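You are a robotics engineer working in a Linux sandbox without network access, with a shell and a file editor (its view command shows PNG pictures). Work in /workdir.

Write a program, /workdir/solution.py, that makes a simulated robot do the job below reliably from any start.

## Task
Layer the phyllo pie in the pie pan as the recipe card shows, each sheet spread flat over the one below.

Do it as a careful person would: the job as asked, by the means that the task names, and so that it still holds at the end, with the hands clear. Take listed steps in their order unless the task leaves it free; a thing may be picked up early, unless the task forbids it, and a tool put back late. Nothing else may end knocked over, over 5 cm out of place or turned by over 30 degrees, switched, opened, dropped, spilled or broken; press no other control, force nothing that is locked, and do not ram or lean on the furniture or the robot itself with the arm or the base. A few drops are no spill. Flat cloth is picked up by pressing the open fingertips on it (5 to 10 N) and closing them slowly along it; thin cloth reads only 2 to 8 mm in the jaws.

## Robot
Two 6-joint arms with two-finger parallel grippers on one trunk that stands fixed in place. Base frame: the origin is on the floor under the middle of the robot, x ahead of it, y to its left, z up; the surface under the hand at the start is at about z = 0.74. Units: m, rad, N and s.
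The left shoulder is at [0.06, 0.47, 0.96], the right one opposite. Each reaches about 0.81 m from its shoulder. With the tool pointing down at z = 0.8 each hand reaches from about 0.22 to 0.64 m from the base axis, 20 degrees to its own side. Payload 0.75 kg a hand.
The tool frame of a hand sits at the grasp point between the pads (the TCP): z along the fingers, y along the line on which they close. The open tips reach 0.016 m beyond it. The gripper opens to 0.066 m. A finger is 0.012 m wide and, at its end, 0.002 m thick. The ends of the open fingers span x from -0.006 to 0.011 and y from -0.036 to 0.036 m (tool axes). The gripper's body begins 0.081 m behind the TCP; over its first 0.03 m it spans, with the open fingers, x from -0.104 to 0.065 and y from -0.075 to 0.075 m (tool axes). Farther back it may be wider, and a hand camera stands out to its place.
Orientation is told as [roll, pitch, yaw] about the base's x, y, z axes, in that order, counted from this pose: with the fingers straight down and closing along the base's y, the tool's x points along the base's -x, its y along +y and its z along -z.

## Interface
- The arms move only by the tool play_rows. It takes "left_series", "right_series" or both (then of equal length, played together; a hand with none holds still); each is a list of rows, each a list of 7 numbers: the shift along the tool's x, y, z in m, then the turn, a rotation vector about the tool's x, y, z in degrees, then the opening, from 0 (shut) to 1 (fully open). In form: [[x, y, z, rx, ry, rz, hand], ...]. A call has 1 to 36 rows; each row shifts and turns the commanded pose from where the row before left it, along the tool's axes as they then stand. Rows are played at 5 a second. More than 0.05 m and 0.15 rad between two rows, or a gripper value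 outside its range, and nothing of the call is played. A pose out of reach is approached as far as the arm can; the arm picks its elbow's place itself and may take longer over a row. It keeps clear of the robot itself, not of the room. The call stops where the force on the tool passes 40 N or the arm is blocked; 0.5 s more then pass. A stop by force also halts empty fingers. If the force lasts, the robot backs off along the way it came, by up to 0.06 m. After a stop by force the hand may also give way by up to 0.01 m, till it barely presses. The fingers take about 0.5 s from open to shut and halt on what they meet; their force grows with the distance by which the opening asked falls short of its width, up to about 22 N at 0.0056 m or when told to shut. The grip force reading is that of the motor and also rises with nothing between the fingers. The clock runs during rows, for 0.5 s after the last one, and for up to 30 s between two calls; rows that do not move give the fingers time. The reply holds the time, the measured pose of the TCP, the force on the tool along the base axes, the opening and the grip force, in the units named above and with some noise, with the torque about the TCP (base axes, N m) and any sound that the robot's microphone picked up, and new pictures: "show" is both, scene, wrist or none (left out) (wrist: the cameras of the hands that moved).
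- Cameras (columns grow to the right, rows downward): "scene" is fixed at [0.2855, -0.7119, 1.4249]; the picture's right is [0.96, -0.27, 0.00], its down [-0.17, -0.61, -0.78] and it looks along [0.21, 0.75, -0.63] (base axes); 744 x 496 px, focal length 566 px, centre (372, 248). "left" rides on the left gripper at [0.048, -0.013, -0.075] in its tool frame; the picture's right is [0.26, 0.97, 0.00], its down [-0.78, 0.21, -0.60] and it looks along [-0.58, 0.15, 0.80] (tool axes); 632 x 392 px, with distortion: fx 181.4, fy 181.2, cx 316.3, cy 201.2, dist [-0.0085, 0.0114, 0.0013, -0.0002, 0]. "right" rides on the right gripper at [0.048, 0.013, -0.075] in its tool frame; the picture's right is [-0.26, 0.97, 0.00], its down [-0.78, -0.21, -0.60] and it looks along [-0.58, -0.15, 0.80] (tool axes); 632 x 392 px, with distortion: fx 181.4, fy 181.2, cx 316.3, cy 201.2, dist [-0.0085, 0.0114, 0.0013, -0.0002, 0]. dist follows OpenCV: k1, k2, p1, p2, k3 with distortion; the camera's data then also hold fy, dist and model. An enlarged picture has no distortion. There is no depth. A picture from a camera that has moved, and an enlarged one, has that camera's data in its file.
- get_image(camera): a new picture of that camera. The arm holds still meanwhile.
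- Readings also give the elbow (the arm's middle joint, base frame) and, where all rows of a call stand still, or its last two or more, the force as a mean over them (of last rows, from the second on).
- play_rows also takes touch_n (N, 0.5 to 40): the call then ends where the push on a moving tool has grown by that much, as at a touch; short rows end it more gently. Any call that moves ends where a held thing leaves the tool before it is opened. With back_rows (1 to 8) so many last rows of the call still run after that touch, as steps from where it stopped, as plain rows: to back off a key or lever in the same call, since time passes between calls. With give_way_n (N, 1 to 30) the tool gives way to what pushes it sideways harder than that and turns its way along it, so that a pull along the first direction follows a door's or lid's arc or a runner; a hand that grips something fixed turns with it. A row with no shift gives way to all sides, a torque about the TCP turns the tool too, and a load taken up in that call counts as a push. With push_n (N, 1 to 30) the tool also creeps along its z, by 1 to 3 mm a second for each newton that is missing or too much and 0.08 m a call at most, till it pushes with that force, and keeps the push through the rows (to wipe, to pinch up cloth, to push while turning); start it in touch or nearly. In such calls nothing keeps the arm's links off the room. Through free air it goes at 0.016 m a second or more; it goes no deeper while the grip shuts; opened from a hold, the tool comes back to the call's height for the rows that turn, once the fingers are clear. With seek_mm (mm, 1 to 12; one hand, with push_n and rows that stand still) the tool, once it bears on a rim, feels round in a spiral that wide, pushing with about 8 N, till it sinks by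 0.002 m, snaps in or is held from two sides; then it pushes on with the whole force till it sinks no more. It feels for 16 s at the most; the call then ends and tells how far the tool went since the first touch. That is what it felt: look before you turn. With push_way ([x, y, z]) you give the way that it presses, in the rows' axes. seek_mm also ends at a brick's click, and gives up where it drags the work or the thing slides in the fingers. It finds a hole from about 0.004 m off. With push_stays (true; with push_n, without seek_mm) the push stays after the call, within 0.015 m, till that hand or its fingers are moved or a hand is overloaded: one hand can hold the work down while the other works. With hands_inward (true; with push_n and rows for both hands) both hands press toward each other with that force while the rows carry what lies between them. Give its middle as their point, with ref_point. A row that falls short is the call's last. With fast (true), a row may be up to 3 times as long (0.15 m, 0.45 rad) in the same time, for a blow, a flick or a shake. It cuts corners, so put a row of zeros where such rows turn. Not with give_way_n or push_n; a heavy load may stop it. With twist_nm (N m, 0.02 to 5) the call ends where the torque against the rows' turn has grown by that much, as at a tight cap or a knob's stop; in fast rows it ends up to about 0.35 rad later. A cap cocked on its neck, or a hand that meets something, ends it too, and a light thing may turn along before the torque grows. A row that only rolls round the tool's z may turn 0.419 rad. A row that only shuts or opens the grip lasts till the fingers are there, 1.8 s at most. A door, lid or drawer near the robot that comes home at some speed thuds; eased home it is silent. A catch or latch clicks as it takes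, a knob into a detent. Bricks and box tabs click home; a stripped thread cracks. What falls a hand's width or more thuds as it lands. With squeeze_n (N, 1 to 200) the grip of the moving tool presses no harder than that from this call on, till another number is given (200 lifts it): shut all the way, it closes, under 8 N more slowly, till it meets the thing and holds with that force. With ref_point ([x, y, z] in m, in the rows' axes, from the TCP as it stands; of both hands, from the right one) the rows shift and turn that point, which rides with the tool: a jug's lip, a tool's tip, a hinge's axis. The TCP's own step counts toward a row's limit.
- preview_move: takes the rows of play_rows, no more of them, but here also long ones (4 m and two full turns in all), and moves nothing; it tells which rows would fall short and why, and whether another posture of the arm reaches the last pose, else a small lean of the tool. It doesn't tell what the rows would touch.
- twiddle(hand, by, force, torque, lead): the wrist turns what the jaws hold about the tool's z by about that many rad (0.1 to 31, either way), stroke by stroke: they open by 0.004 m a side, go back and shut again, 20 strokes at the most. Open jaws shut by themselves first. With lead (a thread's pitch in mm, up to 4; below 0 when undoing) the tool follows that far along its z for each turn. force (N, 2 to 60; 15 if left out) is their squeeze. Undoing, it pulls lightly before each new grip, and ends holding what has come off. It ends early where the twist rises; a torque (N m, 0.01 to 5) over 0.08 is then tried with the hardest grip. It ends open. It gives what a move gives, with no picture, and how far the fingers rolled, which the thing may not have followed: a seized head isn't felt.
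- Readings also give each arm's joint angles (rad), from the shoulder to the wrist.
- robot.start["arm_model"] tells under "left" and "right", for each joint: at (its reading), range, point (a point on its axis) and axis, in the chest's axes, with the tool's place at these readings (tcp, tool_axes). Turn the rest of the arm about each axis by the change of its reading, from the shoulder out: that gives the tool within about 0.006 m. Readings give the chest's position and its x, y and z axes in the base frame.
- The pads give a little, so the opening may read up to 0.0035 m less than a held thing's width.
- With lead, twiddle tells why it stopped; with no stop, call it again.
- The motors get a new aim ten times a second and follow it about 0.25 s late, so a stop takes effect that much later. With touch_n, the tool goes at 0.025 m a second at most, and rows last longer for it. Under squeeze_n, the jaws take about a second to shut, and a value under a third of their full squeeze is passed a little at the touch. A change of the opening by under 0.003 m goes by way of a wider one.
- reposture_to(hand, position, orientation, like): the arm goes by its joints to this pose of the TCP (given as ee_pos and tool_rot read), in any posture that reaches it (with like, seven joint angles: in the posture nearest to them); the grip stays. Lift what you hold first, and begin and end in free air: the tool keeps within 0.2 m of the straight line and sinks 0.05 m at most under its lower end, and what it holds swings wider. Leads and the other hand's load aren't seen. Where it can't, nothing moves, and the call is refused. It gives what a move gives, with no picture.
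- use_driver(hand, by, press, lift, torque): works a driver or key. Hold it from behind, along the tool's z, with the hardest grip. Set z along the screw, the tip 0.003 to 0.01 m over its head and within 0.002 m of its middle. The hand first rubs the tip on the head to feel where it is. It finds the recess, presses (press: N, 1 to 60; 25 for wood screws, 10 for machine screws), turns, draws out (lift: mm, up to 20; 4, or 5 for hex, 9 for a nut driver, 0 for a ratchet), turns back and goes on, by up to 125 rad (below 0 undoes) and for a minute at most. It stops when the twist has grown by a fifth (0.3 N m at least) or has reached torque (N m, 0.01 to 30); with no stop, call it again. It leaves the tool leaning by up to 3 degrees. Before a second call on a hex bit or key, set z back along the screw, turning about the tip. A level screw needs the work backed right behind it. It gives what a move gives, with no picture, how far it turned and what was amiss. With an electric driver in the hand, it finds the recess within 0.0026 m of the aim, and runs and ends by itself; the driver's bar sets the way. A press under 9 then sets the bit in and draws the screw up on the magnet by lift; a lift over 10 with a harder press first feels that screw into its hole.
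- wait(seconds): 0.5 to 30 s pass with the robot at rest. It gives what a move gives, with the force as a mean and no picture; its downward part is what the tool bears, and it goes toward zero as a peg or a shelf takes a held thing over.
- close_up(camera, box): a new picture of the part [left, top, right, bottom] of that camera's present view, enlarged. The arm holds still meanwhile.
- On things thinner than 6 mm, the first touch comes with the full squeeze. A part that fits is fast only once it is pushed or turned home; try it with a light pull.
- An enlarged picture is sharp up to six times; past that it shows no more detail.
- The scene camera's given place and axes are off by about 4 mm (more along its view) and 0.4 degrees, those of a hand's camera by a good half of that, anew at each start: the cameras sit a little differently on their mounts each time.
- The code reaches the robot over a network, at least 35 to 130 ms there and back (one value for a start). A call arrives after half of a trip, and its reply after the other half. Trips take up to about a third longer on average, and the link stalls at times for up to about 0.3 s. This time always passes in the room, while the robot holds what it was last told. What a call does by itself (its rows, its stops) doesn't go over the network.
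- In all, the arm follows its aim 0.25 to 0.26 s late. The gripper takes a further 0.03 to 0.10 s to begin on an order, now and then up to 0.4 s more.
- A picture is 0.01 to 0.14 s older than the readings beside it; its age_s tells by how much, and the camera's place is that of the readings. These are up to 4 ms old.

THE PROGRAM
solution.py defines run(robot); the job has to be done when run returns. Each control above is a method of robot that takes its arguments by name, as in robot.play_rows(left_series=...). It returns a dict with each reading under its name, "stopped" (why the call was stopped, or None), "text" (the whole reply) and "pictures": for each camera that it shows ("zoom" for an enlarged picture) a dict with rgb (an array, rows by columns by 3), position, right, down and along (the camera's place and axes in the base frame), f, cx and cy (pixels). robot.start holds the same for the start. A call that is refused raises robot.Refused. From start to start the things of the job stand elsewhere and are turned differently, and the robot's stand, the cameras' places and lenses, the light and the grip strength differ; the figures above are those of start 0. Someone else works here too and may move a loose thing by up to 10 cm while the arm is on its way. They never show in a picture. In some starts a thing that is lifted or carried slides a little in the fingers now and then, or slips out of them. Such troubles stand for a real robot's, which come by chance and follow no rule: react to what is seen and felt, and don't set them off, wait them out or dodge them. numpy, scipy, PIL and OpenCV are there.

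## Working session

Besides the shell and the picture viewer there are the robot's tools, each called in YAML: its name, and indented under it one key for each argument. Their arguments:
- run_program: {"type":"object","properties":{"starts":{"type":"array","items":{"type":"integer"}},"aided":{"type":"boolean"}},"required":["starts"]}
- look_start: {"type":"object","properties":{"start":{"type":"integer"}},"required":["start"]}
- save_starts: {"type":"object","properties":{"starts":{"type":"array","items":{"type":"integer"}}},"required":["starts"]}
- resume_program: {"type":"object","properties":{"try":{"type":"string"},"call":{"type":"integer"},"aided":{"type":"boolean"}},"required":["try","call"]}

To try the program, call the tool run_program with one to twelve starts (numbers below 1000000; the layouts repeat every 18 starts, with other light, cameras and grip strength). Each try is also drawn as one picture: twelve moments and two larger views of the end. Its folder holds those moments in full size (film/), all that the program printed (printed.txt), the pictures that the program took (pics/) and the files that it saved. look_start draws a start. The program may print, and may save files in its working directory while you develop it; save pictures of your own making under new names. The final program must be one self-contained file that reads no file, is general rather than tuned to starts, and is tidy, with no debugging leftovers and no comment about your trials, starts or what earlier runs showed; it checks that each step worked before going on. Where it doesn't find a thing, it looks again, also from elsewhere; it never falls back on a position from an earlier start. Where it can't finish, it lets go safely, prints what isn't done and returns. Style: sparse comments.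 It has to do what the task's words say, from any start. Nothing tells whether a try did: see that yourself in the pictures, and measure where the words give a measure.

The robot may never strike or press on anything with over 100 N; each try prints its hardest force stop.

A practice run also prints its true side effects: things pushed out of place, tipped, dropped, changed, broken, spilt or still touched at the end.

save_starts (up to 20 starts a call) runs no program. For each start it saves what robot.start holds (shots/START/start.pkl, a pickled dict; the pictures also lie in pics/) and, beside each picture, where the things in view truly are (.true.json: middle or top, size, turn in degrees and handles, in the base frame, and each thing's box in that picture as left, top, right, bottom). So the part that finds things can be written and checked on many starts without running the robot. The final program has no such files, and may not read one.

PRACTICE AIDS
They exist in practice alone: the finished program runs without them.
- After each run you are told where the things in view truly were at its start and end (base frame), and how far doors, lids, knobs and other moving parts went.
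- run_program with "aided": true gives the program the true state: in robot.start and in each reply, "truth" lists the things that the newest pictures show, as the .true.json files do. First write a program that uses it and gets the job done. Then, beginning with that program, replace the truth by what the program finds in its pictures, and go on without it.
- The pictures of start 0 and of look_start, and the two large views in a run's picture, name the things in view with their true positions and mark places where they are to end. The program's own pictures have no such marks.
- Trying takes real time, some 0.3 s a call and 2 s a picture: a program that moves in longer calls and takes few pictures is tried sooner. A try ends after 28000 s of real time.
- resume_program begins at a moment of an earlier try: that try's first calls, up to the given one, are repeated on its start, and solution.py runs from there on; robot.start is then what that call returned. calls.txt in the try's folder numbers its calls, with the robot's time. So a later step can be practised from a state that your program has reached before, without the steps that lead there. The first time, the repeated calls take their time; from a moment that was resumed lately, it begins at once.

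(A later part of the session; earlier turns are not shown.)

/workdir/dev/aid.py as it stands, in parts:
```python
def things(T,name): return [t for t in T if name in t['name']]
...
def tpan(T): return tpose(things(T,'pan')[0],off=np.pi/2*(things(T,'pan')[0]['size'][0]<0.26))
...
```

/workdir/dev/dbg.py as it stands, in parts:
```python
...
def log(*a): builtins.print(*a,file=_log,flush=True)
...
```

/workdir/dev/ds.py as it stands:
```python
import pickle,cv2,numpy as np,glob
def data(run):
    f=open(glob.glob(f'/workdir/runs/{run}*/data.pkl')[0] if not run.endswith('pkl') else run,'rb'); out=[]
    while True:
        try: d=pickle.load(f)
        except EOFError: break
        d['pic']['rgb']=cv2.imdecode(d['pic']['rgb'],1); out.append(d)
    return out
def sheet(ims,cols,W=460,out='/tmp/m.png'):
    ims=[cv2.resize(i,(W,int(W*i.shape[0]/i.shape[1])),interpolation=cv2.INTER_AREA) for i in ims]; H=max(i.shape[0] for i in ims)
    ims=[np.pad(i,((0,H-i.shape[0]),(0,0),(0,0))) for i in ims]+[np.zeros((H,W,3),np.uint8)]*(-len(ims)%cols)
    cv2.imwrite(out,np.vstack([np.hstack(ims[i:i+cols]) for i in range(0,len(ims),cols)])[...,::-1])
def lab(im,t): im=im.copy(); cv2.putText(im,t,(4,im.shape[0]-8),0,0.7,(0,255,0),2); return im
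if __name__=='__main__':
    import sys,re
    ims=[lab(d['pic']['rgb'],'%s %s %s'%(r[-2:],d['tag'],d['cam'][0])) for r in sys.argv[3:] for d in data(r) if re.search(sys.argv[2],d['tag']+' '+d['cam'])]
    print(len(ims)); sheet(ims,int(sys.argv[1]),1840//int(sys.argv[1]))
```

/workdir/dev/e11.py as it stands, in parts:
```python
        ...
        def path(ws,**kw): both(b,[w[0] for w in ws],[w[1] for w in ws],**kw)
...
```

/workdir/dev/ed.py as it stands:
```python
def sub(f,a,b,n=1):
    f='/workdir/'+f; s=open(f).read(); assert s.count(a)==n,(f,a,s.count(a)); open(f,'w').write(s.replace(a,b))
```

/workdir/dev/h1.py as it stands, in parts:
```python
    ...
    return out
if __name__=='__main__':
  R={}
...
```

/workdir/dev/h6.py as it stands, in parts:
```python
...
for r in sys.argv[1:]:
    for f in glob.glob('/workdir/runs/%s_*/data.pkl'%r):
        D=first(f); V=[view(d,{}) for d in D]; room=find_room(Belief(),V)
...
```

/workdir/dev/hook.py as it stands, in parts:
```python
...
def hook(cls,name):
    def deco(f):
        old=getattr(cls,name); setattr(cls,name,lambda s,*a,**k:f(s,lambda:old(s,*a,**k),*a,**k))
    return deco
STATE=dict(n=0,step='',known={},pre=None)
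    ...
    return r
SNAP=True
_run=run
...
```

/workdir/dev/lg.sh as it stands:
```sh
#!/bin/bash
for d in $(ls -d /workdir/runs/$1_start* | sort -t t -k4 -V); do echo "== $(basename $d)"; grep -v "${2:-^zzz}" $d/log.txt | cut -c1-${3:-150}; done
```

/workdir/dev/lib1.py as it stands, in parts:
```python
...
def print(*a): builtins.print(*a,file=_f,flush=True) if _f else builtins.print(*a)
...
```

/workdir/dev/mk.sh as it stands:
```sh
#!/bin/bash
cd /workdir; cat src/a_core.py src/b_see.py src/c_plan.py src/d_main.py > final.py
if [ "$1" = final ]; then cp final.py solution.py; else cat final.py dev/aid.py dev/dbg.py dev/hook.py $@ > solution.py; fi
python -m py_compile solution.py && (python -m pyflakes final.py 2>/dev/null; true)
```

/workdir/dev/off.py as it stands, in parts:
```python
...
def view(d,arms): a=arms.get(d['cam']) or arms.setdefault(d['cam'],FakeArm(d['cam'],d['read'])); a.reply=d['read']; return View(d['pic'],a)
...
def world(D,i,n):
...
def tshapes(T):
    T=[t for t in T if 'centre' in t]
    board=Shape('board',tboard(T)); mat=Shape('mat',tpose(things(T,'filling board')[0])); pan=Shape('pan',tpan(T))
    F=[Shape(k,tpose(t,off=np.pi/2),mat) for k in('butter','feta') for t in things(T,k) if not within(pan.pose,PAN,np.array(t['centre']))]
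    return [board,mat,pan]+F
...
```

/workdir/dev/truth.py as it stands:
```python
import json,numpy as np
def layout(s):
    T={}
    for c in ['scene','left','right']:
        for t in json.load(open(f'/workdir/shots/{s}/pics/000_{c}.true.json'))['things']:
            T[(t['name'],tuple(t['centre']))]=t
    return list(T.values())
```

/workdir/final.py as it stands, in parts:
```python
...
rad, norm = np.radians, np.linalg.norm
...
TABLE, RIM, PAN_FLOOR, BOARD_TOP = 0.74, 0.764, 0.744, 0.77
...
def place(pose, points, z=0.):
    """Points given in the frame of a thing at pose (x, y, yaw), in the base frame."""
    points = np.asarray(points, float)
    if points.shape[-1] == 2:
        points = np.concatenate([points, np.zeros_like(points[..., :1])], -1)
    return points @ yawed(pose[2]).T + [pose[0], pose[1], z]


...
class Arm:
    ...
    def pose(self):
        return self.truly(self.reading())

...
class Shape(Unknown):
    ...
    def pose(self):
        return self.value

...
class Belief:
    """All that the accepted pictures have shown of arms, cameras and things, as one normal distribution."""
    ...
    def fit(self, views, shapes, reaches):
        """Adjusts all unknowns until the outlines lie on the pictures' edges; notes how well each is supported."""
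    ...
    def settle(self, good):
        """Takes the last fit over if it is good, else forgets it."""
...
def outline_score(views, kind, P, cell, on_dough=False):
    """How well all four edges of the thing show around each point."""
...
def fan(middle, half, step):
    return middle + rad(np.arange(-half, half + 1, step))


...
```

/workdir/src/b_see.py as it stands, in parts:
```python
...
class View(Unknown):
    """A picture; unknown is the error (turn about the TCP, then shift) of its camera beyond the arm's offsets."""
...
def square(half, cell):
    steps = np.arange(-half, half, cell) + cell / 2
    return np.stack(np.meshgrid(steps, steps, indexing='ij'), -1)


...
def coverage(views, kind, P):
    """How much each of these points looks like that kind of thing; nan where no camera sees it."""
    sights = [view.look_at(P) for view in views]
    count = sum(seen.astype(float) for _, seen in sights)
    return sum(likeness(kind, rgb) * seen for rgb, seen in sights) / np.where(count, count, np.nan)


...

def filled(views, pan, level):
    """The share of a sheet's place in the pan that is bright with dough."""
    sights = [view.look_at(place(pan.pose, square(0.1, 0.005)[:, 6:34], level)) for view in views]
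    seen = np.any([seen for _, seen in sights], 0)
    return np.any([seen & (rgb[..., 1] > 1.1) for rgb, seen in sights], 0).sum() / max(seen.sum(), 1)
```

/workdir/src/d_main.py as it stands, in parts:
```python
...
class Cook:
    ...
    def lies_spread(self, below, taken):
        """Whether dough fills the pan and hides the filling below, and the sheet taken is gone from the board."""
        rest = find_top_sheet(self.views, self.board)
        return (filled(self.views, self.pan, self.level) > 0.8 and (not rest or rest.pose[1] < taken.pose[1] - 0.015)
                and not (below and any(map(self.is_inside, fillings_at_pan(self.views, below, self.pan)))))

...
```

```bash
cd /workdir; export OMP_NUM_THREADS=1 OPENBLAS_NUM_THREADS=1; python - <<'E'
import sys; sys.path.insert(0,'dev')
from ed import sub
f='src/b_see.py'; s=open(f).read(); a=s.index('def filled(')
s=s[:a]+'''def filled(views, pan, level):
    """The share of a sheet's place in the pan that shows dough."""
    return np.mean(coverage(views, 'sheet', place(pan.pose, square(0.1, 0.005)[:, 6:34], level)) > 0.25)
'''
open(f,'w').write(s)
sub('src/d_main.py',"self.level) > 0.8","self.level) > 0.7")
sub('dev/hook.py',"SNAP=True","SNAP=False")
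E
cat > dev/gain.py <<'E'


# brightens one camera (dev only): the left for odd, the right for even start digests
_look=Cook.look
def look(s,side):
    pic=s.robot.get_image(camera=side)['pictures'][side]; g=STATE.setdefault('gain',{})
    if side not in g:
        w=View(pic,s.arms[side]).arm.white[1]; s.arms[side].white=None; k=int(s.robot.start['left_joint angles'][0]*1e3)
        g[side]=195/w if side==('left','left','right')[k%3] and w<170 else 1.; log('  gain',side,round(float(w)),round(float(g[side]),2))
    return View({**pic,'rgb':np.uint8((pic['rgb']*np.float32(g[side])).clip(0,255))},s.arms[side])
Cook.look=look
E
dev/mk.sh dev/gain.py
```

```text
(no output)
```

run_program:
  starts: [135,45,144,145,146,147,148,150]
  aided: true

```text
start 135: the program ran to its end; ended at 317 s after 188 calls; force stops 0; side effects: none; picture: runs/051_start135/film.png
truly, at the start (base frame, m): half phyllo sheet middle [0.42, -0.274, 0.77], its own corners [[0.321, -0.162, 0.763], [0.283, -0.336, 0.763], [0.519, -0.387, 0.77], [0.557, -0.213, 0.77]], 100% lying open; half phyllo sheet middle [0.427, -0.24, 0.77], its own corners [[0.328, -0.128, 0.762], [0.29, -0.301, 0.763], [0.527, -0.353, 0.771], [0.564, -0.179, 0.77]], 100% lying open; half phyllo sheet middle [0.434, -0.206, 0.77], its own corners [[0.336, -0.093, 0.762], [0.298, -0.267, 0.764], [0.534, -0.318, 0.771], [0.572, -0.144, 0.77]], 100% lying open; butter pat middle [0.422, 0.287, 0.753], turned 123.0 degrees; butter pat middle [0.341, 0.454, 0.749], turned 131.0 degrees; feta slice middle [0.561, 0.405, 0.75], turned 12.0 degrees; feta slice middle [0.541, 0.29, 0.753], turned 178.0 degrees; pie pan middle [0.492, 0.048, 0.752], turned -89.0 degrees; dough board middle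 [0.446, -0.244, 0.755], turned -102.0 degrees; filling board middle [0.45, 0.359, 0.744], turned -75.0 degrees; recipe card middle [0.759, -0.056, 0.873], turned -90.0 degrees
truly, at the end (base frame, m): half phyllo sheet middle [0.46, 0.09, 0.759], its own corners [[0.365, 0.206, 0.756], [0.325, 0.036, 0.771], [0.555, -0.022, 0.783], [0.598, 0.145, 0.744]], 100% lying open; half phyllo sheet middle [0.462, 0.096, 0.751], its own corners [[0.362, 0.204, 0.745], [0.333, 0.033, 0.765], [0.568, -0.004, 0.777], [0.59, 0.166, 0.744]], 100% lying open; half phyllo sheet middle [0.492, 0.036, 0.752], its own corners [[0.355, 0.093, 0.746], [0.395, -0.069, 0.742], [0.626, -0.022, 0.756], [0.592, 0.145, 0.744]], 99% lying open; butter pat middle [0.471, 0.172, 0.749], turned 85.0 degrees; pie pan middle [0.475, 0.111, 0.752], turned -90.0 degrees
The pie is layered.

start 45: the program ran to its end; ended at 287 s after 170 calls; force stops 0; side effects: none; picture: runs/051_start45/film.png
truly, at the start (base frame, m): half phyllo sheet middle [0.419, -0.274, 0.77], its own corners [[0.321, -0.162, 0.763], [0.283, -0.336, 0.763], [0.519, -0.387, 0.77], [0.557, -0.213, 0.77]], 100% lying open; half phyllo sheet middle [0.427, -0.24, 0.77], its own corners [[0.328, -0.128, 0.762], [0.29, -0.302, 0.763], [0.527, -0.353, 0.771], [0.564, -0.179, 0.77]], 100% lying open; half phyllo sheet middle [0.434, -0.206, 0.77], its own corners [[0.336, -0.094, 0.762], [0.298, -0.267, 0.764], [0.534, -0.319, 0.771], [0.572, -0.145, 0.77]], 100% lying open; butter pat middle [0.422, 0.287, 0.753], turned 123.0 degrees; butter pat middle [0.341, 0.454, 0.749], turned 131.0 degrees; feta slice middle [0.561, 0.405, 0.75], turned 12.0 degrees; feta slice middle [0.541, 0.29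, 0.753], turned 178.0 degrees; pie pan middle [0.492, 0.047, 0.752], turned -89.0 degrees; dough board middle [0.446, -0.244, 0.755], turned -102.0 degrees; filling board middle [0.45, 0.359, 0.744], turned -75.0 degrees
truly, at the end (base frame, m): half phyllo sheet middle [0.492, 0.044, 0.755], its own corners [[0.376, 0.135, 0.77], [0.37, -0.04, 0.745], [0.61, -0.047, 0.744], [0.614, 0.129, 0.745]], 100% lying open; half phyllo sheet middle [0.49, 0.044, 0.748], its own corners [[0.378, 0.131, 0.767], [0.371, -0.042, 0.745], [0.607, -0.048, 0.745], [0.611, 0.13, 0.745]], 100% lying open; half phyllo sheet middle [0.488, 0.036, 0.744], its own corners [[0.368, 0.127, 0.744], [0.365, -0.051, 0.744], [0.608, -0.055, 0.744], [0.611, 0.123, 0.744]], 100% lying open; pie pan middle [0.492, 0.047, 0.752], turned -89.0 degrees
The pie is layered.

start 144: the program ran to its end; ended at 254 s after 160 calls; force stops 0; side effects: none; picture: runs/051_start144/film.png
truly, at the start (base frame, m): half phyllo sheet middle [0.427, -0.329, 0.77], its own corners [[0.341, -0.206, 0.763], [0.284, -0.375, 0.763], [0.514, -0.452, 0.77], [0.57, -0.283, 0.77]], 100% lying open; half phyllo sheet middle [0.438, -0.296, 0.77], its own corners [[0.352, -0.173, 0.762], [0.295, -0.342, 0.763], [0.525, -0.419, 0.771], [0.581, -0.25, 0.77]], 100% lying open; half phyllo sheet middle [0.449, -0.263, 0.77], its own corners [[0.363, -0.14, 0.762], [0.306, -0.309, 0.764], [0.536, -0.385, 0.771], [0.592, -0.217, 0.77]], 100% lying open; butter pat middle [0.549, 0.219, 0.753], turned -139.0 degrees; butter pat middle [0.591, 0.323, 0.749], turned 65.0 degrees; feta slice middle [0.331, 0.189, 0.745], turned 46.0 degrees; feta slice middle [0.307, 0.293, 0.745], turned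 -49.0 degrees; pie pan middle [0.462, -0.002, 0.752], turned -89.0 degrees; dough board middle [0.457, -0.302, 0.755], turned -109.0 degrees; filling board middle [0.48, 0.272, 0.744], turned -65.0 degrees
truly, at the end (base frame, m): half phyllo sheet middle [0.458, -0.012, 0.754], its own corners [[0.341, 0.08, 0.745], [0.336, -0.098, 0.744], [0.577, -0.103, 0.755], [0.58, 0.073, 0.745]], 100% lying open; half phyllo sheet middle [0.458, -0.016, 0.748], its own corners [[0.346, 0.083, 0.746], [0.331, -0.094, 0.744], [0.57, -0.109, 0.763], [0.584, 0.063, 0.744]], 100% lying open; half phyllo sheet middle [0.463, -0.008, 0.744], its own corners [[0.337, 0.074, 0.744], [0.346, -0.104, 0.744], [0.589, -0.09, 0.744], [0.579, 0.087, 0.744]], 100% lying open; pie pan middle [0.462, -0.002, 0.752], turned -89.0 degrees
The pie is layered.

start 145: the program ran to its end; ended at 259 s after 147 calls; force stops 0; side effects: none; picture: runs/051_start145/film.png
truly, at the start (base frame, m): half phyllo sheet middle [0.375, -0.255, 0.77], its own corners [[0.277, -0.142, 0.763], [0.238, -0.315, 0.763], [0.474, -0.368, 0.77], [0.513, -0.195, 0.77]], 100% lying open; half phyllo sheet middle [0.382, -0.221, 0.77], its own corners [[0.285, -0.108, 0.762], [0.245, -0.281, 0.763], [0.482, -0.334, 0.771], [0.52, -0.16, 0.77]], 100% lying open; half phyllo sheet middle [0.39, -0.187, 0.77], its own corners [[0.292, -0.074, 0.762], [0.253, -0.247, 0.764], [0.489, -0.3, 0.771], [0.528, -0.126, 0.77]], 100% lying open; butter pat middle [0.505, 0.252, 0.745], turned -68.0 degrees; butter pat middle [0.461, 0.521, 0.75], turned -143.0 degrees; feta slice middle [0.348, 0.401, 0.753], turned 136.0 degrees; feta slice middle [0.341, 0.512, 0.753], turned 45.0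 degrees; pie pan middle [0.414, 0.084, 0.752], turned -95.0 degrees; filling board middle [0.377, 0.413, 0.744], turned -94.0 degrees; dough board middle [0.402, -0.225, 0.755], turned -103.0 degrees
truly, at the end (base frame, m): half phyllo sheet middle [0.416, 0.086, 0.756], its own corners [[0.299, 0.179, 0.768], [0.293, 0.002, 0.751], [0.533, -0.007, 0.744], [0.54, 0.17, 0.744]], 100% lying open; half phyllo sheet middle [0.412, 0.076, 0.75], its own corners [[0.308, 0.178, 0.766], [0.28, 0.008, 0.75], [0.517, -0.031, 0.751], [0.545, 0.144, 0.745]], 100% lying open; half phyllo sheet middle [0.418, 0.078, 0.745], its own corners [[0.314, 0.179, 0.762], [0.285, 0.007, 0.744], [0.525, -0.028, 0.744], [0.551, 0.149, 0.744]], 100% lying open; pie pan middle [0.414, 0.085, 0.752], turned -95.0 degrees
The pie is layered.

start 146: the program ran to its end; ended at 231 s after 142 calls; force stops 0; side effects: none; picture: runs/051_start146/film.png
truly, at the start (base frame, m): half phyllo sheet middle [0.453, -0.386, 0.77], its own corners [[0.371, -0.26, 0.763], [0.309, -0.427, 0.763], [0.535, -0.512, 0.77], [0.598, -0.345, 0.77]], 100% lying open; half phyllo sheet middle [0.465, -0.353, 0.77], its own corners [[0.384, -0.228, 0.762], [0.321, -0.394, 0.763], [0.548, -0.479, 0.771], [0.61, -0.312, 0.77]], 100% lying open; half phyllo sheet middle [0.477, -0.32, 0.77], its own corners [[0.396, -0.195, 0.762], [0.333, -0.361, 0.764], [0.56, -0.446, 0.771], [0.622, -0.28, 0.77]], 100% lying open; butter pat middle [0.304, 0.285, 0.745], turned 121.0 degrees; butter pat middle [0.556, 0.135, 0.753], turned 13.0 degrees; feta slice middle [0.357, 0.146, 0.751], turned -82.0 degrees; feta slice middle [0.428, 0.342, 0.75], turned -125.0 degrees; pie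 pan middle [0.455, -0.034, 0.752], turned -90.0 degrees; dough board middle [0.484, -0.36, 0.755], turned -111.0 degrees; filling board middle [0.489, 0.208, 0.744], turned -97.0 degrees
truly, at the end (base frame, m): half phyllo sheet middle [0.451, -0.043, 0.756], its own corners [[0.34, 0.044, 0.783], [0.326, -0.121, 0.745], [0.566, -0.139, 0.755], [0.575, 0.037, 0.745]], 100% lying open; half phyllo sheet middle [0.447, -0.049, 0.748], its own corners [[0.341, 0.056, 0.749], [0.316, -0.12, 0.744], [0.553, -0.145, 0.767], [0.578, 0.022, 0.745]], 100% lying open; half phyllo sheet middle [0.461, -0.045, 0.744], its own corners [[0.343, 0.049, 0.749], [0.335, -0.128, 0.744], [0.578, -0.139, 0.744], [0.586, 0.039, 0.744]], 100% lying open; butter pat middle [0.451, 0.021, 0.749], turned 90.0 degrees; pie pan middle [0.455, -0.034, 0.752], turned -90.0 degrees
The pie is layered.

start 147: the program ran to its end; ended at 248 s after 144 calls; force stops 0; side effects: none; picture: runs/051_start147/film.png
truly, at the start (base frame, m): half phyllo sheet middle [0.517, -0.382, 0.77], its own corners [[0.376, -0.333, 0.763], [0.429, -0.503, 0.763], [0.66, -0.431, 0.77], [0.607, -0.261, 0.77]], 100% lying open; half phyllo sheet middle [0.507, -0.349, 0.77], its own corners [[0.366, -0.299, 0.762], [0.418, -0.469, 0.763], [0.649, -0.398, 0.771], [0.597, -0.228, 0.77]], 100% lying open; half phyllo sheet middle [0.497, -0.315, 0.77], its own corners [[0.356, -0.266, 0.762], [0.408, -0.436, 0.764], [0.639, -0.364, 0.771], [0.586, -0.194, 0.77]], 100% lying open; butter pat middle [0.624, 0.325, 0.753], turned 116.0 degrees; butter pat middle [0.519, 0.259, 0.753], turned 132.0 degrees; feta slice middle [0.625, 0.245, 0.753], turned 126.0 degrees; feta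 slice middle [0.362, 0.304, 0.745], turned -155.0 degrees; pie pan middle [0.516, -0.031, 0.752], turned -88.0 degrees; filling board middle [0.553, 0.24, 0.744], turned -85.0 degrees; dough board middle [0.526, -0.343, 0.755], turned -73.0 degrees
truly, at the end (base frame, m): half phyllo sheet middle [0.511, -0.04, 0.754], its own corners [[0.389, 0.046, 0.751], [0.394, -0.131, 0.745], [0.634, -0.125, 0.745], [0.629, 0.051, 0.745]], 100% lying open; half phyllo sheet middle [0.516, -0.04, 0.748], its own corners [[0.395, 0.046, 0.752], [0.399, -0.131, 0.744], [0.637, -0.128, 0.744], [0.634, 0.05, 0.745]], 100% lying open; half phyllo sheet middle [0.527, -0.04, 0.744], its own corners [[0.403, 0.045, 0.747], [0.407, -0.132, 0.744], [0.65, -0.127, 0.744], [0.646, 0.051, 0.744]], 100% lying open; pie pan middle [0.516, -0.031, 0.752], turned -88.0 degrees
The pie is layered.

start 148: the program ran to its end; ended at 265 s after 158 calls; force stops 0; side effects: none; picture: runs/051_start148/film.png
truly, at the start (base frame, m): half phyllo sheet middle [0.448, -0.257, 0.77], its own corners [[0.317, -0.184, 0.763], [0.339, -0.36, 0.763], [0.579, -0.33, 0.77], [0.557, -0.153, 0.77]], 100% lying open; half phyllo sheet middle [0.443, -0.222, 0.77], its own corners [[0.313, -0.149, 0.762], [0.335, -0.325, 0.763], [0.575, -0.295, 0.771], [0.553, -0.119, 0.77]], 100% lying open; half phyllo sheet middle [0.439, -0.187, 0.77], its own corners [[0.309, -0.114, 0.762], [0.331, -0.291, 0.764], [0.571, -0.26, 0.771], [0.548, -0.084, 0.77]], 100% lying open; butter pat middle [0.503, 0.251, 0.753], turned 78.0 degrees; butter pat middle [0.529, 0.296, 0.753], turned 130.0 degrees; feta slice middle [0.575, 0.424, 0.753], turned 29.0 degrees; feta slice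 middle [0.314, 0.313, 0.745], turned 118.0 degrees; pie pan middle [0.451, 0.083, 0.752], turned -92.0 degrees; dough board middle [0.463, -0.22, 0.755], turned -83.0 degrees; filling board middle [0.486, 0.369, 0.744], turned -123.0 degrees
truly, at the end (base frame, m): half phyllo sheet middle [0.454, 0.084, 0.754], its own corners [[0.335, 0.175, 0.758], [0.332, -0.002, 0.751], [0.573, -0.006, 0.744], [0.575, 0.171, 0.745]], 100% lying open; half phyllo sheet middle [0.447, 0.076, 0.749], its own corners [[0.339, 0.177, 0.76], [0.319, 0.003, 0.753], [0.556, -0.027, 0.747], [0.577, 0.15, 0.744]], 100% lying open; half phyllo sheet middle [0.45, 0.091, 0.745], its own corners [[0.33, 0.178, 0.757], [0.329, 0.001, 0.744], [0.572, 0.002, 0.744], [0.571, 0.18, 0.744]], 100% lying open; pie pan middle [0.451, 0.083, 0.752], turned -92.0 degrees
The pie is layered.

start 150: the program ran to its end; ended at 264 s after 162 calls; force stops 0; side effects: none; picture: runs/051_start150/film.png
truly, at the start (base frame, m): half phyllo sheet middle [0.429, -0.298, 0.77], its own corners [[0.354, -0.169, 0.763], [0.284, -0.333, 0.763], [0.506, -0.428, 0.77], [0.576, -0.264, 0.77]], 100% lying open; half phyllo sheet middle [0.443, -0.266, 0.77], its own corners [[0.368, -0.137, 0.762], [0.297, -0.301, 0.763], [0.52, -0.396, 0.771], [0.59, -0.232, 0.77]], 100% lying open; half phyllo sheet middle [0.457, -0.234, 0.77], its own corners [[0.381, -0.105, 0.762], [0.311, -0.268, 0.764], [0.533, -0.364, 0.771], [0.603, -0.2, 0.77]], 100% lying open; butter pat middle [0.442, 0.459, 0.745], turned -168.0 degrees; butter pat middle [0.336, 0.234, 0.745], turned -144.0 degrees; feta slice middle [0.513, 0.338, 0.753], turned 178.0 degrees; feta slice middle [0.306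, 0.332, 0.745], turned -75.0 degrees; pie pan middle [0.418, 0.052, 0.752], turned -89.0 degrees; dough board middle [0.461, -0.274, 0.755], turned -113.0 degrees; filling board middle [0.511, 0.304, 0.744], turned -94.0 degrees
truly, at the end (base frame, m): half phyllo sheet middle [0.416, 0.057, 0.755], its own corners [[0.294, 0.14, 0.753], [0.301, -0.037, 0.745], [0.541, -0.026, 0.745], [0.531, 0.151, 0.745]], 100% lying open; half phyllo sheet middle [0.416, 0.062, 0.748], its own corners [[0.291, 0.141, 0.752], [0.305, -0.036, 0.745], [0.542, -0.017, 0.744], [0.527, 0.16, 0.744]], 100% lying open; half phyllo sheet middle [0.41, 0.041, 0.745], its own corners [[0.3, 0.141, 0.747], [0.281, -0.036, 0.746], [0.522, -0.055, 0.76], [0.539, 0.118, 0.744]], 100% lying open; pie pan middle [0.418, 0.052, 0.752], turned -89.0 degrees
The pie is layered.
```

```bash
cd /workdir; cat runs/051_start135/log.txt | cut -c1-170; dev/lg.sh 051 '^room\|^butter t[0-9.]* c.*PUT\|^feta t[0-9.]* c.*PUT\|The pie\|^end\|gain.* 1.0$' 125 | grep -v "^== 051_start135" | head -70
```

```text
  gain left 132 1.47
  gain right 196 1.0
room pan 4,11,1 board ? mat ?
  MOVED pan [-0.017  0.063  0.   ]
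sheet l-1 c  6 s-6,46 g3,40 e8,40 sw0 w1.2-1.2 => open 0.95 short -12 mid 16,-65 yaw 0 z [ 6 -1 -4  0] f1.00
butter t11 c-3 pitch 90 w 32.1 => PUT [ 17 -12   5] t0 y2
butter t0 c-2 pitch 70 w 32.7 => PUT [  29 -155    2] t4 y-5
   look b OK sup 0.31 err -5,4,-4 pan 27,-60,1 rest [ 0.  0. -0.] [0 0 0]
   look b BAD sup 0.16 err -15,6,-1 pan 27,-60,1 rest [ 0.  0. -0.] [0 0 0]
butter t4 MISSED w 66.4
  OUTLOOK 1
   look b BAD sup 0.24 err -6,5,-1 pan 27,-60,1 rest [ 0.  0. -0.] [0 0 0]
butter t4 MISSED w 66.1
  OUTLOOK 2
room pan 2,2,-0 board ? mat ?
  OUTLOOK 3
butter t4 c56 pitch 52 w 33.1 => PUT [-4 60  5] t0 y-4
sheet l+1 c  7 s-66,38 g-70,35 e-64,40 sw-1 w1.3-1.3 => open 1.00 short -4 mid -9,-16 yaw -11 z [ 4 15 30  0] f1.00
feta t0 c-3 pitch 90 w 40.9 => PUT [-63   3   6] t1 y-90
feta t10 c-3 pitch 78 w 39.8 => PUT [60  2  7] t1 y-90
sheet l+1 c  9 s-66,34 g-70,30 e-64,40 sw0 w1.5-1.3 => open 1.00 short -4 mid -14,-20 yaw -14 z [12 27 39  0] f1.00
The pie is layered.
end t 316 1.00 -12,-11 -9 | 0.99 17,-74 12 | 1.00 -14,-20 -14
  gain left 132 1.47
  MOVED pan [-0.017  0.063  0.   ]
sheet l-1 c  6 s-6,46 g3,40 e8,40 sw0 w1.2-1.2 => open 0.95 short -12 mid 16,-65 yaw 0 z [ 6 -1 -4  0] f1.00
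   look b OK sup 0.31 err -5,4,-4 pan 27,-60,1 rest [ 0.  0. -0.] [0 0 0]
   look b BAD sup 0.16 err -15,6,-1 pan 27,-60,1 rest [ 0.  0. -0.] [0 0 0]
butter t4 MISSED w 66.4
  OUTLOOK 1
   look b BAD sup 0.24 err -6,5,-1 pan 27,-60,1 rest [ 0.  0. -0.] [0 0 0]
butter t4 MISSED w 66.1
  OUTLOOK 2
  OUTLOOK 3
sheet l+1 c  7 s-66,38 g-70,35 e-64,40 sw-1 w1.3-1.3 => open 1.00 short -4 mid -9,-16 yaw -11 z [ 4 15 30  0] f1.00
sheet l+1 c  9 s-66,34 g-70,30 e-64,40 sw0 w1.5-1.3 => open 1.00 short -4 mid -14,-20 yaw -14 z [12 27 39  0] f1.00
== 051_start144
  gain left 127 1.53
sheet r+1 c  8 s9,42 g2,35 e14,45 sw6 w1.3-1.2 => open 1.00 short 0 mid 1,-6 yaw 2 z [0 0 0 0] f1.00
   look b BAD sup 0.00 err 48,-38,-5 pan 6,5,1 rest [0.  0.  0.1] [0 1 0]
butter t0 MISSED w 65.5
  OUTLOOK 1
  OUTLOOK 1
sheet r+1 c  4 s-10,38 g2,35 e14,40 sw2 w1.5-1.5 => open 1.00 short -3 mid -3,-13 yaw -6 z [ 4  0 21  3] f1.00
sheet r+1 c  5 s-10,38 g2,36 e14,40 sw4 w1.6-1.5 => open 1.00 short -2 mid -4,-10 yaw -2 z [ 1  0 11  1] f1.00
== 051_start145
  gain left 136 1.44
sheet l+1 c161 s-34,54 g-58,51 e-52,40 sw0 w1.3-1.3 => open 1.00 short -2 mid 5,-6 yaw -3 z [16  1  0  0] f1.00
sheet l+1 c  7 s-70,42 g-82,36 e-76,35 sw-1 w1.3-1.3 => open 1.00 short -3 mid -1,-10 yaw -4 z [21  1  4  1] f1.00
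sheet l+1 c  7 s-70,38 g-76,35 e-70,35 sw0 w1.5-1.5 => open 1.00 short -1 mid 2,1 yaw 3 z [24  7  0  0] f1.00
== 051_start146
  gain left 130 1.5
sheet r+1 c  4 s1,38 g-4,35 e8,40 sw2 w1.5-1.5 => open 1.00 short 0 mid 5,-10 yaw -2 z [7 0 0 0] f1.00
sheet r+1 c  5 s-22,38 g-10,35 e8,40 sw0 w1.5-1.5 => open 1.00 short -10 mid -7,-13 yaw -7 z [ 6  1 23  7] f1.00
sheet r+1 c  4 s-18,38 g-4,36 e8,40 sw2 w1.5-1.5 => open 1.00 short -8 mid -3,-11 yaw -3 z [39  1 11  1] f1.00
== 051_start147
  gain left 153 1.28
sheet r+1 c 12 s-10,38 g2,40 e-16,40 sw-1 w1.4-1.4 => open 1.00 short 0 mid 10,-10 yaw -1 z [3 0 0 0] f1.00
sheet r+1 c 12 s-14,38 g-4,40 e-22,40 sw-2 w1.6-1.6 => open 1.00 short -1 mid 0,-9 yaw -2 z [7 0 0 1] f1.00
sheet r+1 c 15 s-18,42 g-10,40 e-28,40 sw-1 w1.4-1.4 => open 1.00 short -2 mid -5,-9 yaw -1 z [7 1 1 1] f1.00
== 051_start148
sheet l+1 c 11 s-66,50 g-76,51 e-82,40 sw-2 w1.6-1.6 => open 1.00 short -1 mid -1,7 yaw 2 z [11  0  0  0] f1.00
   look b BAD sup 0.00 err 29,46,-38 pan -3,1,-1 rest [ 0.3 -0.2  0.3] [1 2 0]
butter t0 MISSED w 65.8
  OUTLOOK 1
  OUTLOOK 1
  OUTLOOK 1
sheet l+1 c 10 s-66,46 g-76,45 e-88,35 sw3 w1.1-1.1 => open 1.00 short -1 mid -2,-8 yaw -5 z [16  1  0  1] f1.00
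sheet l+1 c 12 s-70,42 g-76,46 e-82,35 sw-3 w1.5-1.5 => open 1.00 short -3 mid -3,-7 yaw -5 z [16  9  3  0] f1.00
== 051_start150
  gain left 112 1.75
sheet l-1 c 44 s-6,50 g-27,46 e-10,58 sw-2 w1.4-1.4 => open 1.00 short -3 mid -8,-10 yaw -6 z [ 6  1 17  0] f1.00
sheet l+1 c 10 s-58,46 g-71,35 e-52,40 sw0 w1.4-1.4 => open 1.00 short -3 mid -1,10 yaw 4 z [5 1 0 0] f1.00
   look f BAD sup 0.02 err -34,55,1 pan -2,1,0 rest [ 0.2 -0.2  0.3] [-1  1  0]
feta t0 MISSED w 65.9
  OUTLOOK 1
  OUTLOOK 1
  OUTLOOK 1
sheet l+1 c  8 s-54,38 g-64,36 e-46,45 sw-2 w1.4-1.4 => open 1.00 short -4 mid -1,5 yaw 2 z [9 1 1 1] f1.00
== 051_start45
sheet l-1 c 35 s2,42 g3,35 e8,40 sw0 w1.3-1.3 => open 1.00 short 0 mid -6,-9 yaw -2 z [0 0 0 0] f1.00
sheet l+1 c  6 s-66,38 g-76,35 e-64,35 sw0 w1.5-1.5 => open 1.00 short -3 mid 0,-1 yaw 0 z [16  1  0  2] f1.00
   MSG 119 29close stopped in row 9 (left hand): the held thing left the tool; the commanded pose is now the measured one hea
  OUTLOOK 1
  OUTLOOK 1
sheet l+1 c  7 s-70,38 g-70,36 e-64,40 sw2 w1.6-1.4 => open 1.00 short -3 mid 0,-3 yaw -3 z [26  1  0  1] f1.00
```

View /workdir/runs/051_start135/film.png

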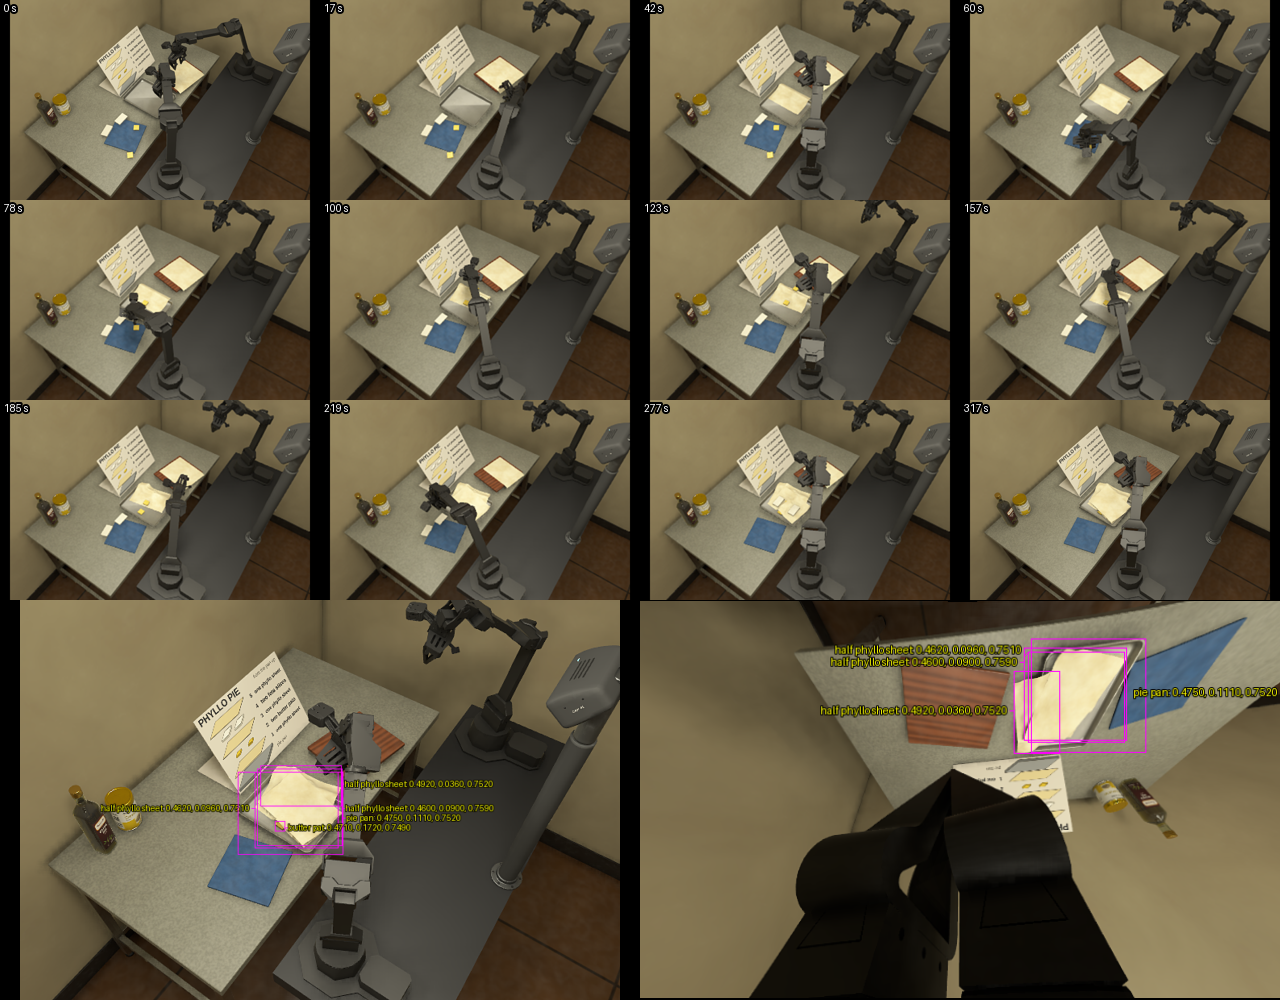

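```bash
cd /workdir; export OMP_NUM_THREADS=1; python - <<'E'
exec(open('/workdir/dev/off.py').read())
D=data('051_start135')
for d in D[:14]: print(d['n'],d['tag'],d['cam'],d['read']['clock'],[(t['centre'],t['yaw']) for t in things(d['truth'],'pan')],np.round(d['read']['left_ee_pos'],2).tolist())
mont([lab(d['pic']['rgb'],'%s %s'%(d['tag'],d['cam'][0])) for d in D[3:12] ],3,520)
E
head -24 runs/051_start135/rows.txt | cut -c1-150; grep -l "MOVED" runs/0[2-5]*/log.txt | xargs grep -H MOVED | grep -v "^runs/04[345]" | cut -c1-100
```

```text
0 start scene 0.0 [([0.492, 0.048, 0.752], -89.0)] [0.32, 0.15, 1.04]
0 start right 0.0 [([0.492, 0.048, 0.752], -89.0)] [0.32, 0.15, 1.04]
0 start left 0.0 [([0.492, 0.048, 0.752], -89.0)] [0.32, 0.15, 1.04]
5 01survey left 5.1 [([0.492, 0.048, 0.752], -89.0)] [0.25, 0.24, 1.24]
6 01survey right 5.1 [([0.492, 0.048, 0.752], -89.0)] [0.25, 0.24, 1.24]
9 02close left 13.5 [([0.492, 0.048, 0.752], -89.0)] [0.33, -0.09, 0.85]
11 03close left 15.5 [([0.475, 0.111, 0.752], -90.0)] [0.32, -0.09, 0.81]
16 04close right 23.2 [([0.475, 0.111, 0.752], -90.0)] [0.35, -0.1, 0.79]
25 06survey left 42.1 [([0.475, 0.111, 0.752], -90.0)] [0.25, 0.24, 1.24]
26 06survey right 42.1 [([0.475, 0.111, 0.752], -90.0)] [0.25, 0.24, 1.24]
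27 07survey left 42.1 [([0.475, 0.111, 0.752], -90.0)] [0.25, 0.24, 1.24]
28 07survey right 42.1 [([0.475, 0.111, 0.752], -90.0)] [0.25, 0.24, 1.24]
31 08close left 48.3 [([0.475, 0.111, 0.752], -90.0)] [0.34, 0.46, 0.83]
33 09close left 50.2 [([0.475, 0.111, 0.752], -90.0)] [0.34, 0.46, 0.79]
2 01survey l 1 t2.4 p [ 247  236 1242] F [ 0  0 -3] w 0.0 gf 25.1 ask 0.00 
4 01survey r 1 t5.1 p [ 247 -236 1242] F [ 1  3 -1] w 0.0 gf 22.4 ask 0.00 
8 02close l 6 t13.5 p [330 -86 846] F [ 0 -1  1] w 65.8 gf 0.0 ask 1.00 
   look s OK sup 0.93 err 4,7,1 pan 2,7,1 rest [0.1 0.1 0. ] [0 1 0]
10 03close l 3 t15.5 p [324 -94 812] F [-1  6  1] w 65.8 gf 0.1 ask 1.00 
   look s OK sup 0.91 err 5,7,1 pan 2,7,1 rest [ 0.3  0.1 -0. ] [0 1 0]
12 04close l 2 t17.3 p [324 -96 786] F [-2  6  2] w 65.8 gf 0.0 ask 1.00 
13 04close l 5 t18.9 p [ 358 -110  785] F [-2  7  1] w 65.8 gf 0.1 ask 1.00 
   entry miss [-2 -2 -1]
14 04close l 14 t22.3 p [ 346 -102  794] F [  2 -11   0] w 1.2 gf 33.4 ask 0.00 
15 04close l 2 t23.2 p [ 346 -102  795] F [  3 -10   0] w 1.2 gf 32.2 ask 0.00 
17 05drag l 16 t27.1 p [460 -56 893] F [ 5 -8 -3] w 1.2 gf 32.8 ask 0.00 
18 05drag l 17 t31.1 p [479  68 879] F [ 3 -5 -3] w 1.2 gf 33.7 ask 0.00 
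19 05drag l 11 t33.9 p [414 114 817] F [ 0 -1  2] w 1.2 gf 32.9 ask 0.00 
20 05drag l 4 t35.3 p [389 122 782] F [ 0 -1  2] w 1.2 gf 32.6 ask 0.00 
21 05drag l 6 t37.1 p [361 120 799] F [ 2 -4 -3] w 20.1 gf 0.2 ask 0.30 
22 05drag l 7 t39.0 p [361 119 902] F [ 1  0 -2] w 20.1 gf 0.1 ask 0.30 
24 06survey l 1 t42.1 p [ 246  236 1242] F [ 0  0 -2] w 0.1 gf 26.1 ask 0.00 
30 08close l 7 t48.3 p [338 464 827] F [1 0 2] w 65.9 gf 0.1 ask 1.00 
   look b OK sup 0.76 err 0,7,0 pan 26,-58,1 rest [ 0.1 -0.   0.1] [0 1 0]
32 09close l 4 t50.2 p [339 457 793] F [1 0 2] w 65.9 gf 0.1 ask 1.00 
   look b OK sup 0.60 err -1,5,-3 pan 26,-58,1 rest [ 0.1 -0.   0.1] [0 1 0]
34 10close l 3 t51.8 p [337 455 775] F [0 1 3] w 65.9 gf 0.0 ask 1.00 
35 10close l 4 t53.2 p [336 455 756] F [-2  0  8] w 54.1 gf 0.0 ask 0.82 
runs/051_start135/log.txt:  MOVED pan [-0.017  0.063  0.   ]
```

View /tmp/m.png

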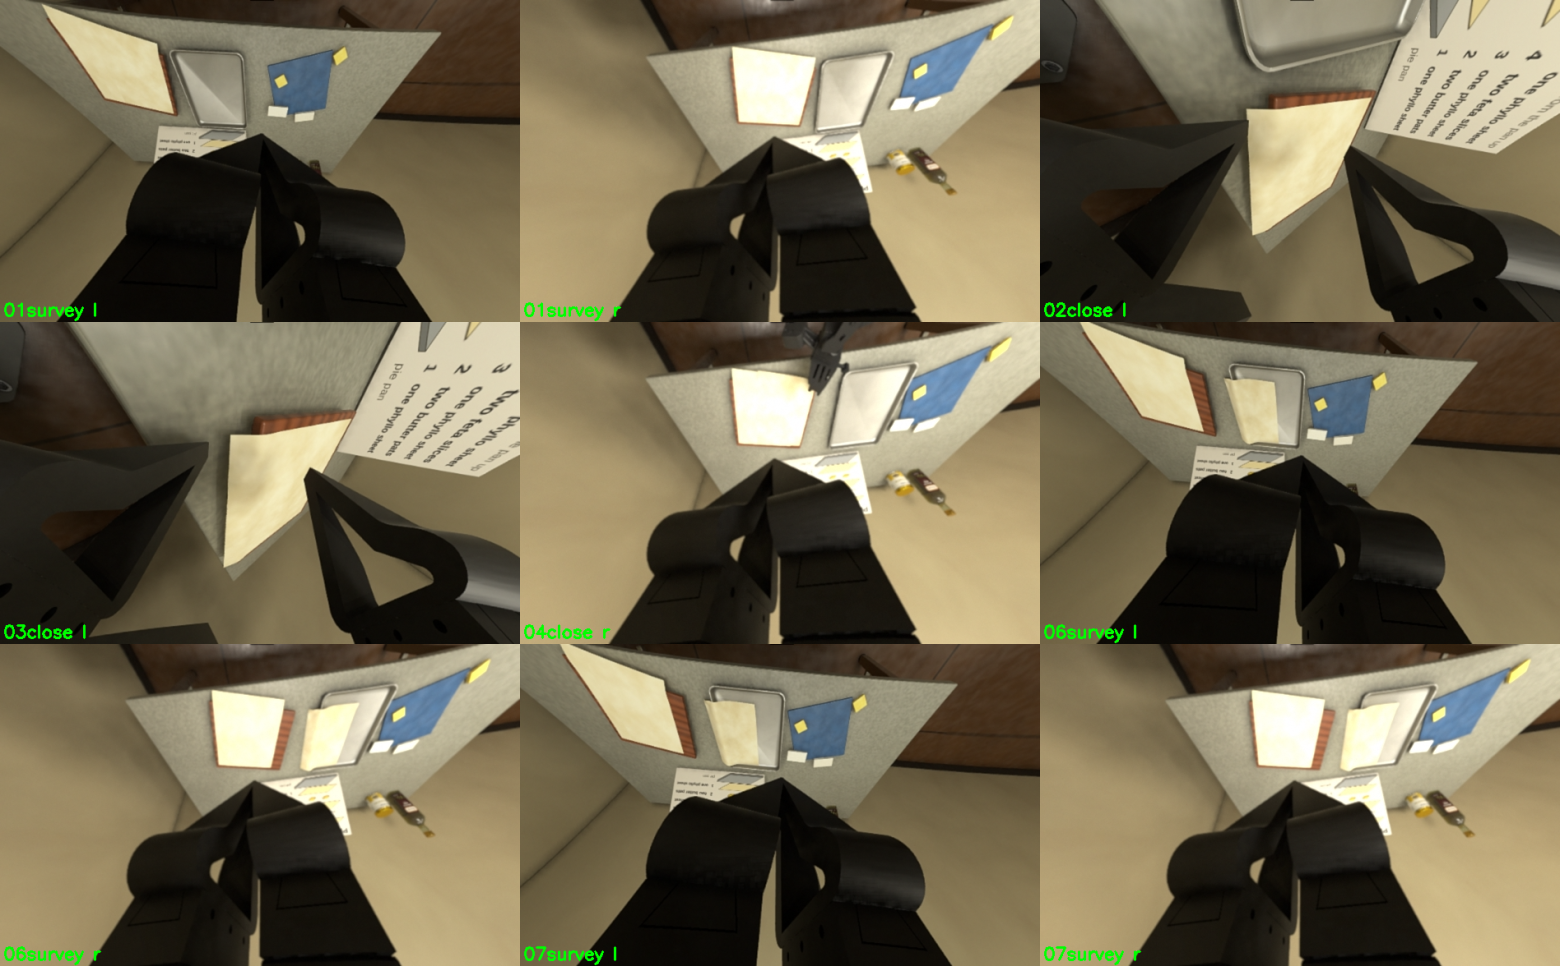

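```bash
cd /workdir; export OMP_NUM_THREADS=1 OPENBLAS_NUM_THREADS=1; cat > dev/p1.py <<'E'
# fresh pan search in survey pairs and in single looks from an outlook
exec(open('/workdir/dev/off.py').read())
import glob,pickle
def peaks(views,centre,cell=0.003):
    grid=square(0.12+0.16,cell); out=[]
    for yaw in fan(centre[2],21,3):
        P=place((*centre[:2],yaw),grid,RIM); s=outline_score(views,'pan',P,cell); s[norm(grid,axis=-1)>0.12]=0
        d=norm(P[...,:2]-centre[:2],axis=-1)
        for m in(d<0.012,d>0.025):
            i=np.unravel_index((s*m).argmax(),s.shape); out.append((s[i],*P[i][:2],yaw))
    return max(out[::2]),max(out[1::2])
def replay(run):
    D=data(run); n=int(run.split('start')[1]); arms={}; B=Belief(); room=None
    for i,(a,b) in enumerate(zip(D,D[1:])):
        pair='survey' in a['tag'] and a['cam']=='left' and b['cam']=='right' and b['tag']==a['tag']
        if not pair and not('survey' not in a['tag'] and a['n'] and a['read'][a['cam']+'_ee_pos'][2]>1.1): continue
        V=[view(x,arms) for x in([a,b] if pair else [a])]; T=world(D,i,n)
        if room is None: room=tshapes(T)[:3]
        else: yield a['tag'],V,room,tpan(T)
        if pair: B.fit(V,room,(25,14,8,4) if not B.parts else (10,5,3)); B.settle(True)
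if __name__=='__main__':
  R=[]
  for f in sorted(glob.glob('/workdir/runs/%s'%sys.argv[1])):
    run=f.split('/')[-1]; last=None
    for tag,V,room,tp in replay(run):
        t0=time.time(); a,b=peaks(V,room[2].pose); R.append((len(V),a[0],b[0],run[1:3]+'_'+run[9:],tag[:2],time.time()-t0,np.round((np.array(b[1:3])-room[2].pose[:2])*1e3)))
  pickle.dump(R,open('/tmp/p1_%s.pkl'%sys.argv[1][:3],'wb'))
  for k in(1,2):
    X=[r for r in R if r[0]==k]; print(k,len(X),'here',np.percentile([r[1] for r in X],(0,5,50))*100,'else',np.percentile([r[2] for r in X],(50,95,100))*100,'t',np.mean([r[5] for r in X]))
    print('  ',*['%s/%s %.2f %.2f %s;'%(r[3],r[4],r[1],r[2],r[6]) for r in sorted(X,key=lambda r:r[1]/r[2])[:8]])
E
python dev/p1.py '051_*' & python dev/p1.py '042_*'; wait
```

```text
1 24 here [19.8 22.3 50.1] else [43.9 51.1 51.8] t 0.1850839058558146
   51_135/30 0.20 0.45 [-48.  69.]; 51_135/04 0.22 0.47 [-49.  62.]; 51_135/45 0.26 0.43 [-51.  72.]; 51_45/04 0.48 0.52 [-32.  -3.]; 51_45/19 0.48 0.46 [-32.   1.]; 51_45/38 0.46 0.44 [-33.   3.]; 51_144/04 0.51 0.49 [73. -3.]; 51_146/19 0.41 0.38 [75. -7.];
2 95 here [10.1 11.7 56.1] else [45.7 50.8 55. ] t 0.3301177426388389
   51_135/07 0.11 0.48 [-52.  65.]; 51_135/11 0.11 0.49 [-49.  68.]; 51_135/06 0.11 0.48 [-53.  65.]; 51_135/19 0.10 0.45 [-49.  68.]; 51_135/15 0.11 0.49 [-52.  65.]; 51_135/27 0.12 0.49 [-51.  66.]; 51_135/26 0.13 0.51 [-58.  72.]; 51_135/22 0.12 0.40 [-49.  69.];
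1 288 here [23.8 31.2 49.8] else [42.5 49.6 55. ] t 0.18977362910906473
   42_95/05 0.25 0.50 [-1. 37.]; 42_95/04 0.25 0.49 [-1. 37.]; 42_95/39 0.28 0.48 [66. 26.]; 42_95/39 0.30 0.49 [ 4. 27.]; 42_95/39 0.31 0.49 [ 4. 27.]; 42_95/05 0.24 0.38 [-8. 35.]; 42_95/05 0.29 0.45 [-1. 37.]; 42_95/39 0.30 0.46 [ 4. 27.];
2 136 here [25.4 36.4 65.6] else [48.  53.8 57. ] t 0.3304569265421699
   42_95/15 0.25 0.53 [ 4. 30.]; 42_95/19 0.29 0.56 [ 4. 30.]; 42_95/11 0.27 0.50 [ 1. 30.]; 42_95/07 0.27 0.49 [ 2. 30.]; 42_95/06 0.27 0.50 [ 2. 30.]; 42_95/20 0.30 0.51 [ 1. 30.]; 42_95/40 0.39 0.57 [ 1. 30.]; 42_95/30 0.35 0.48 [ 1. 27.];
```

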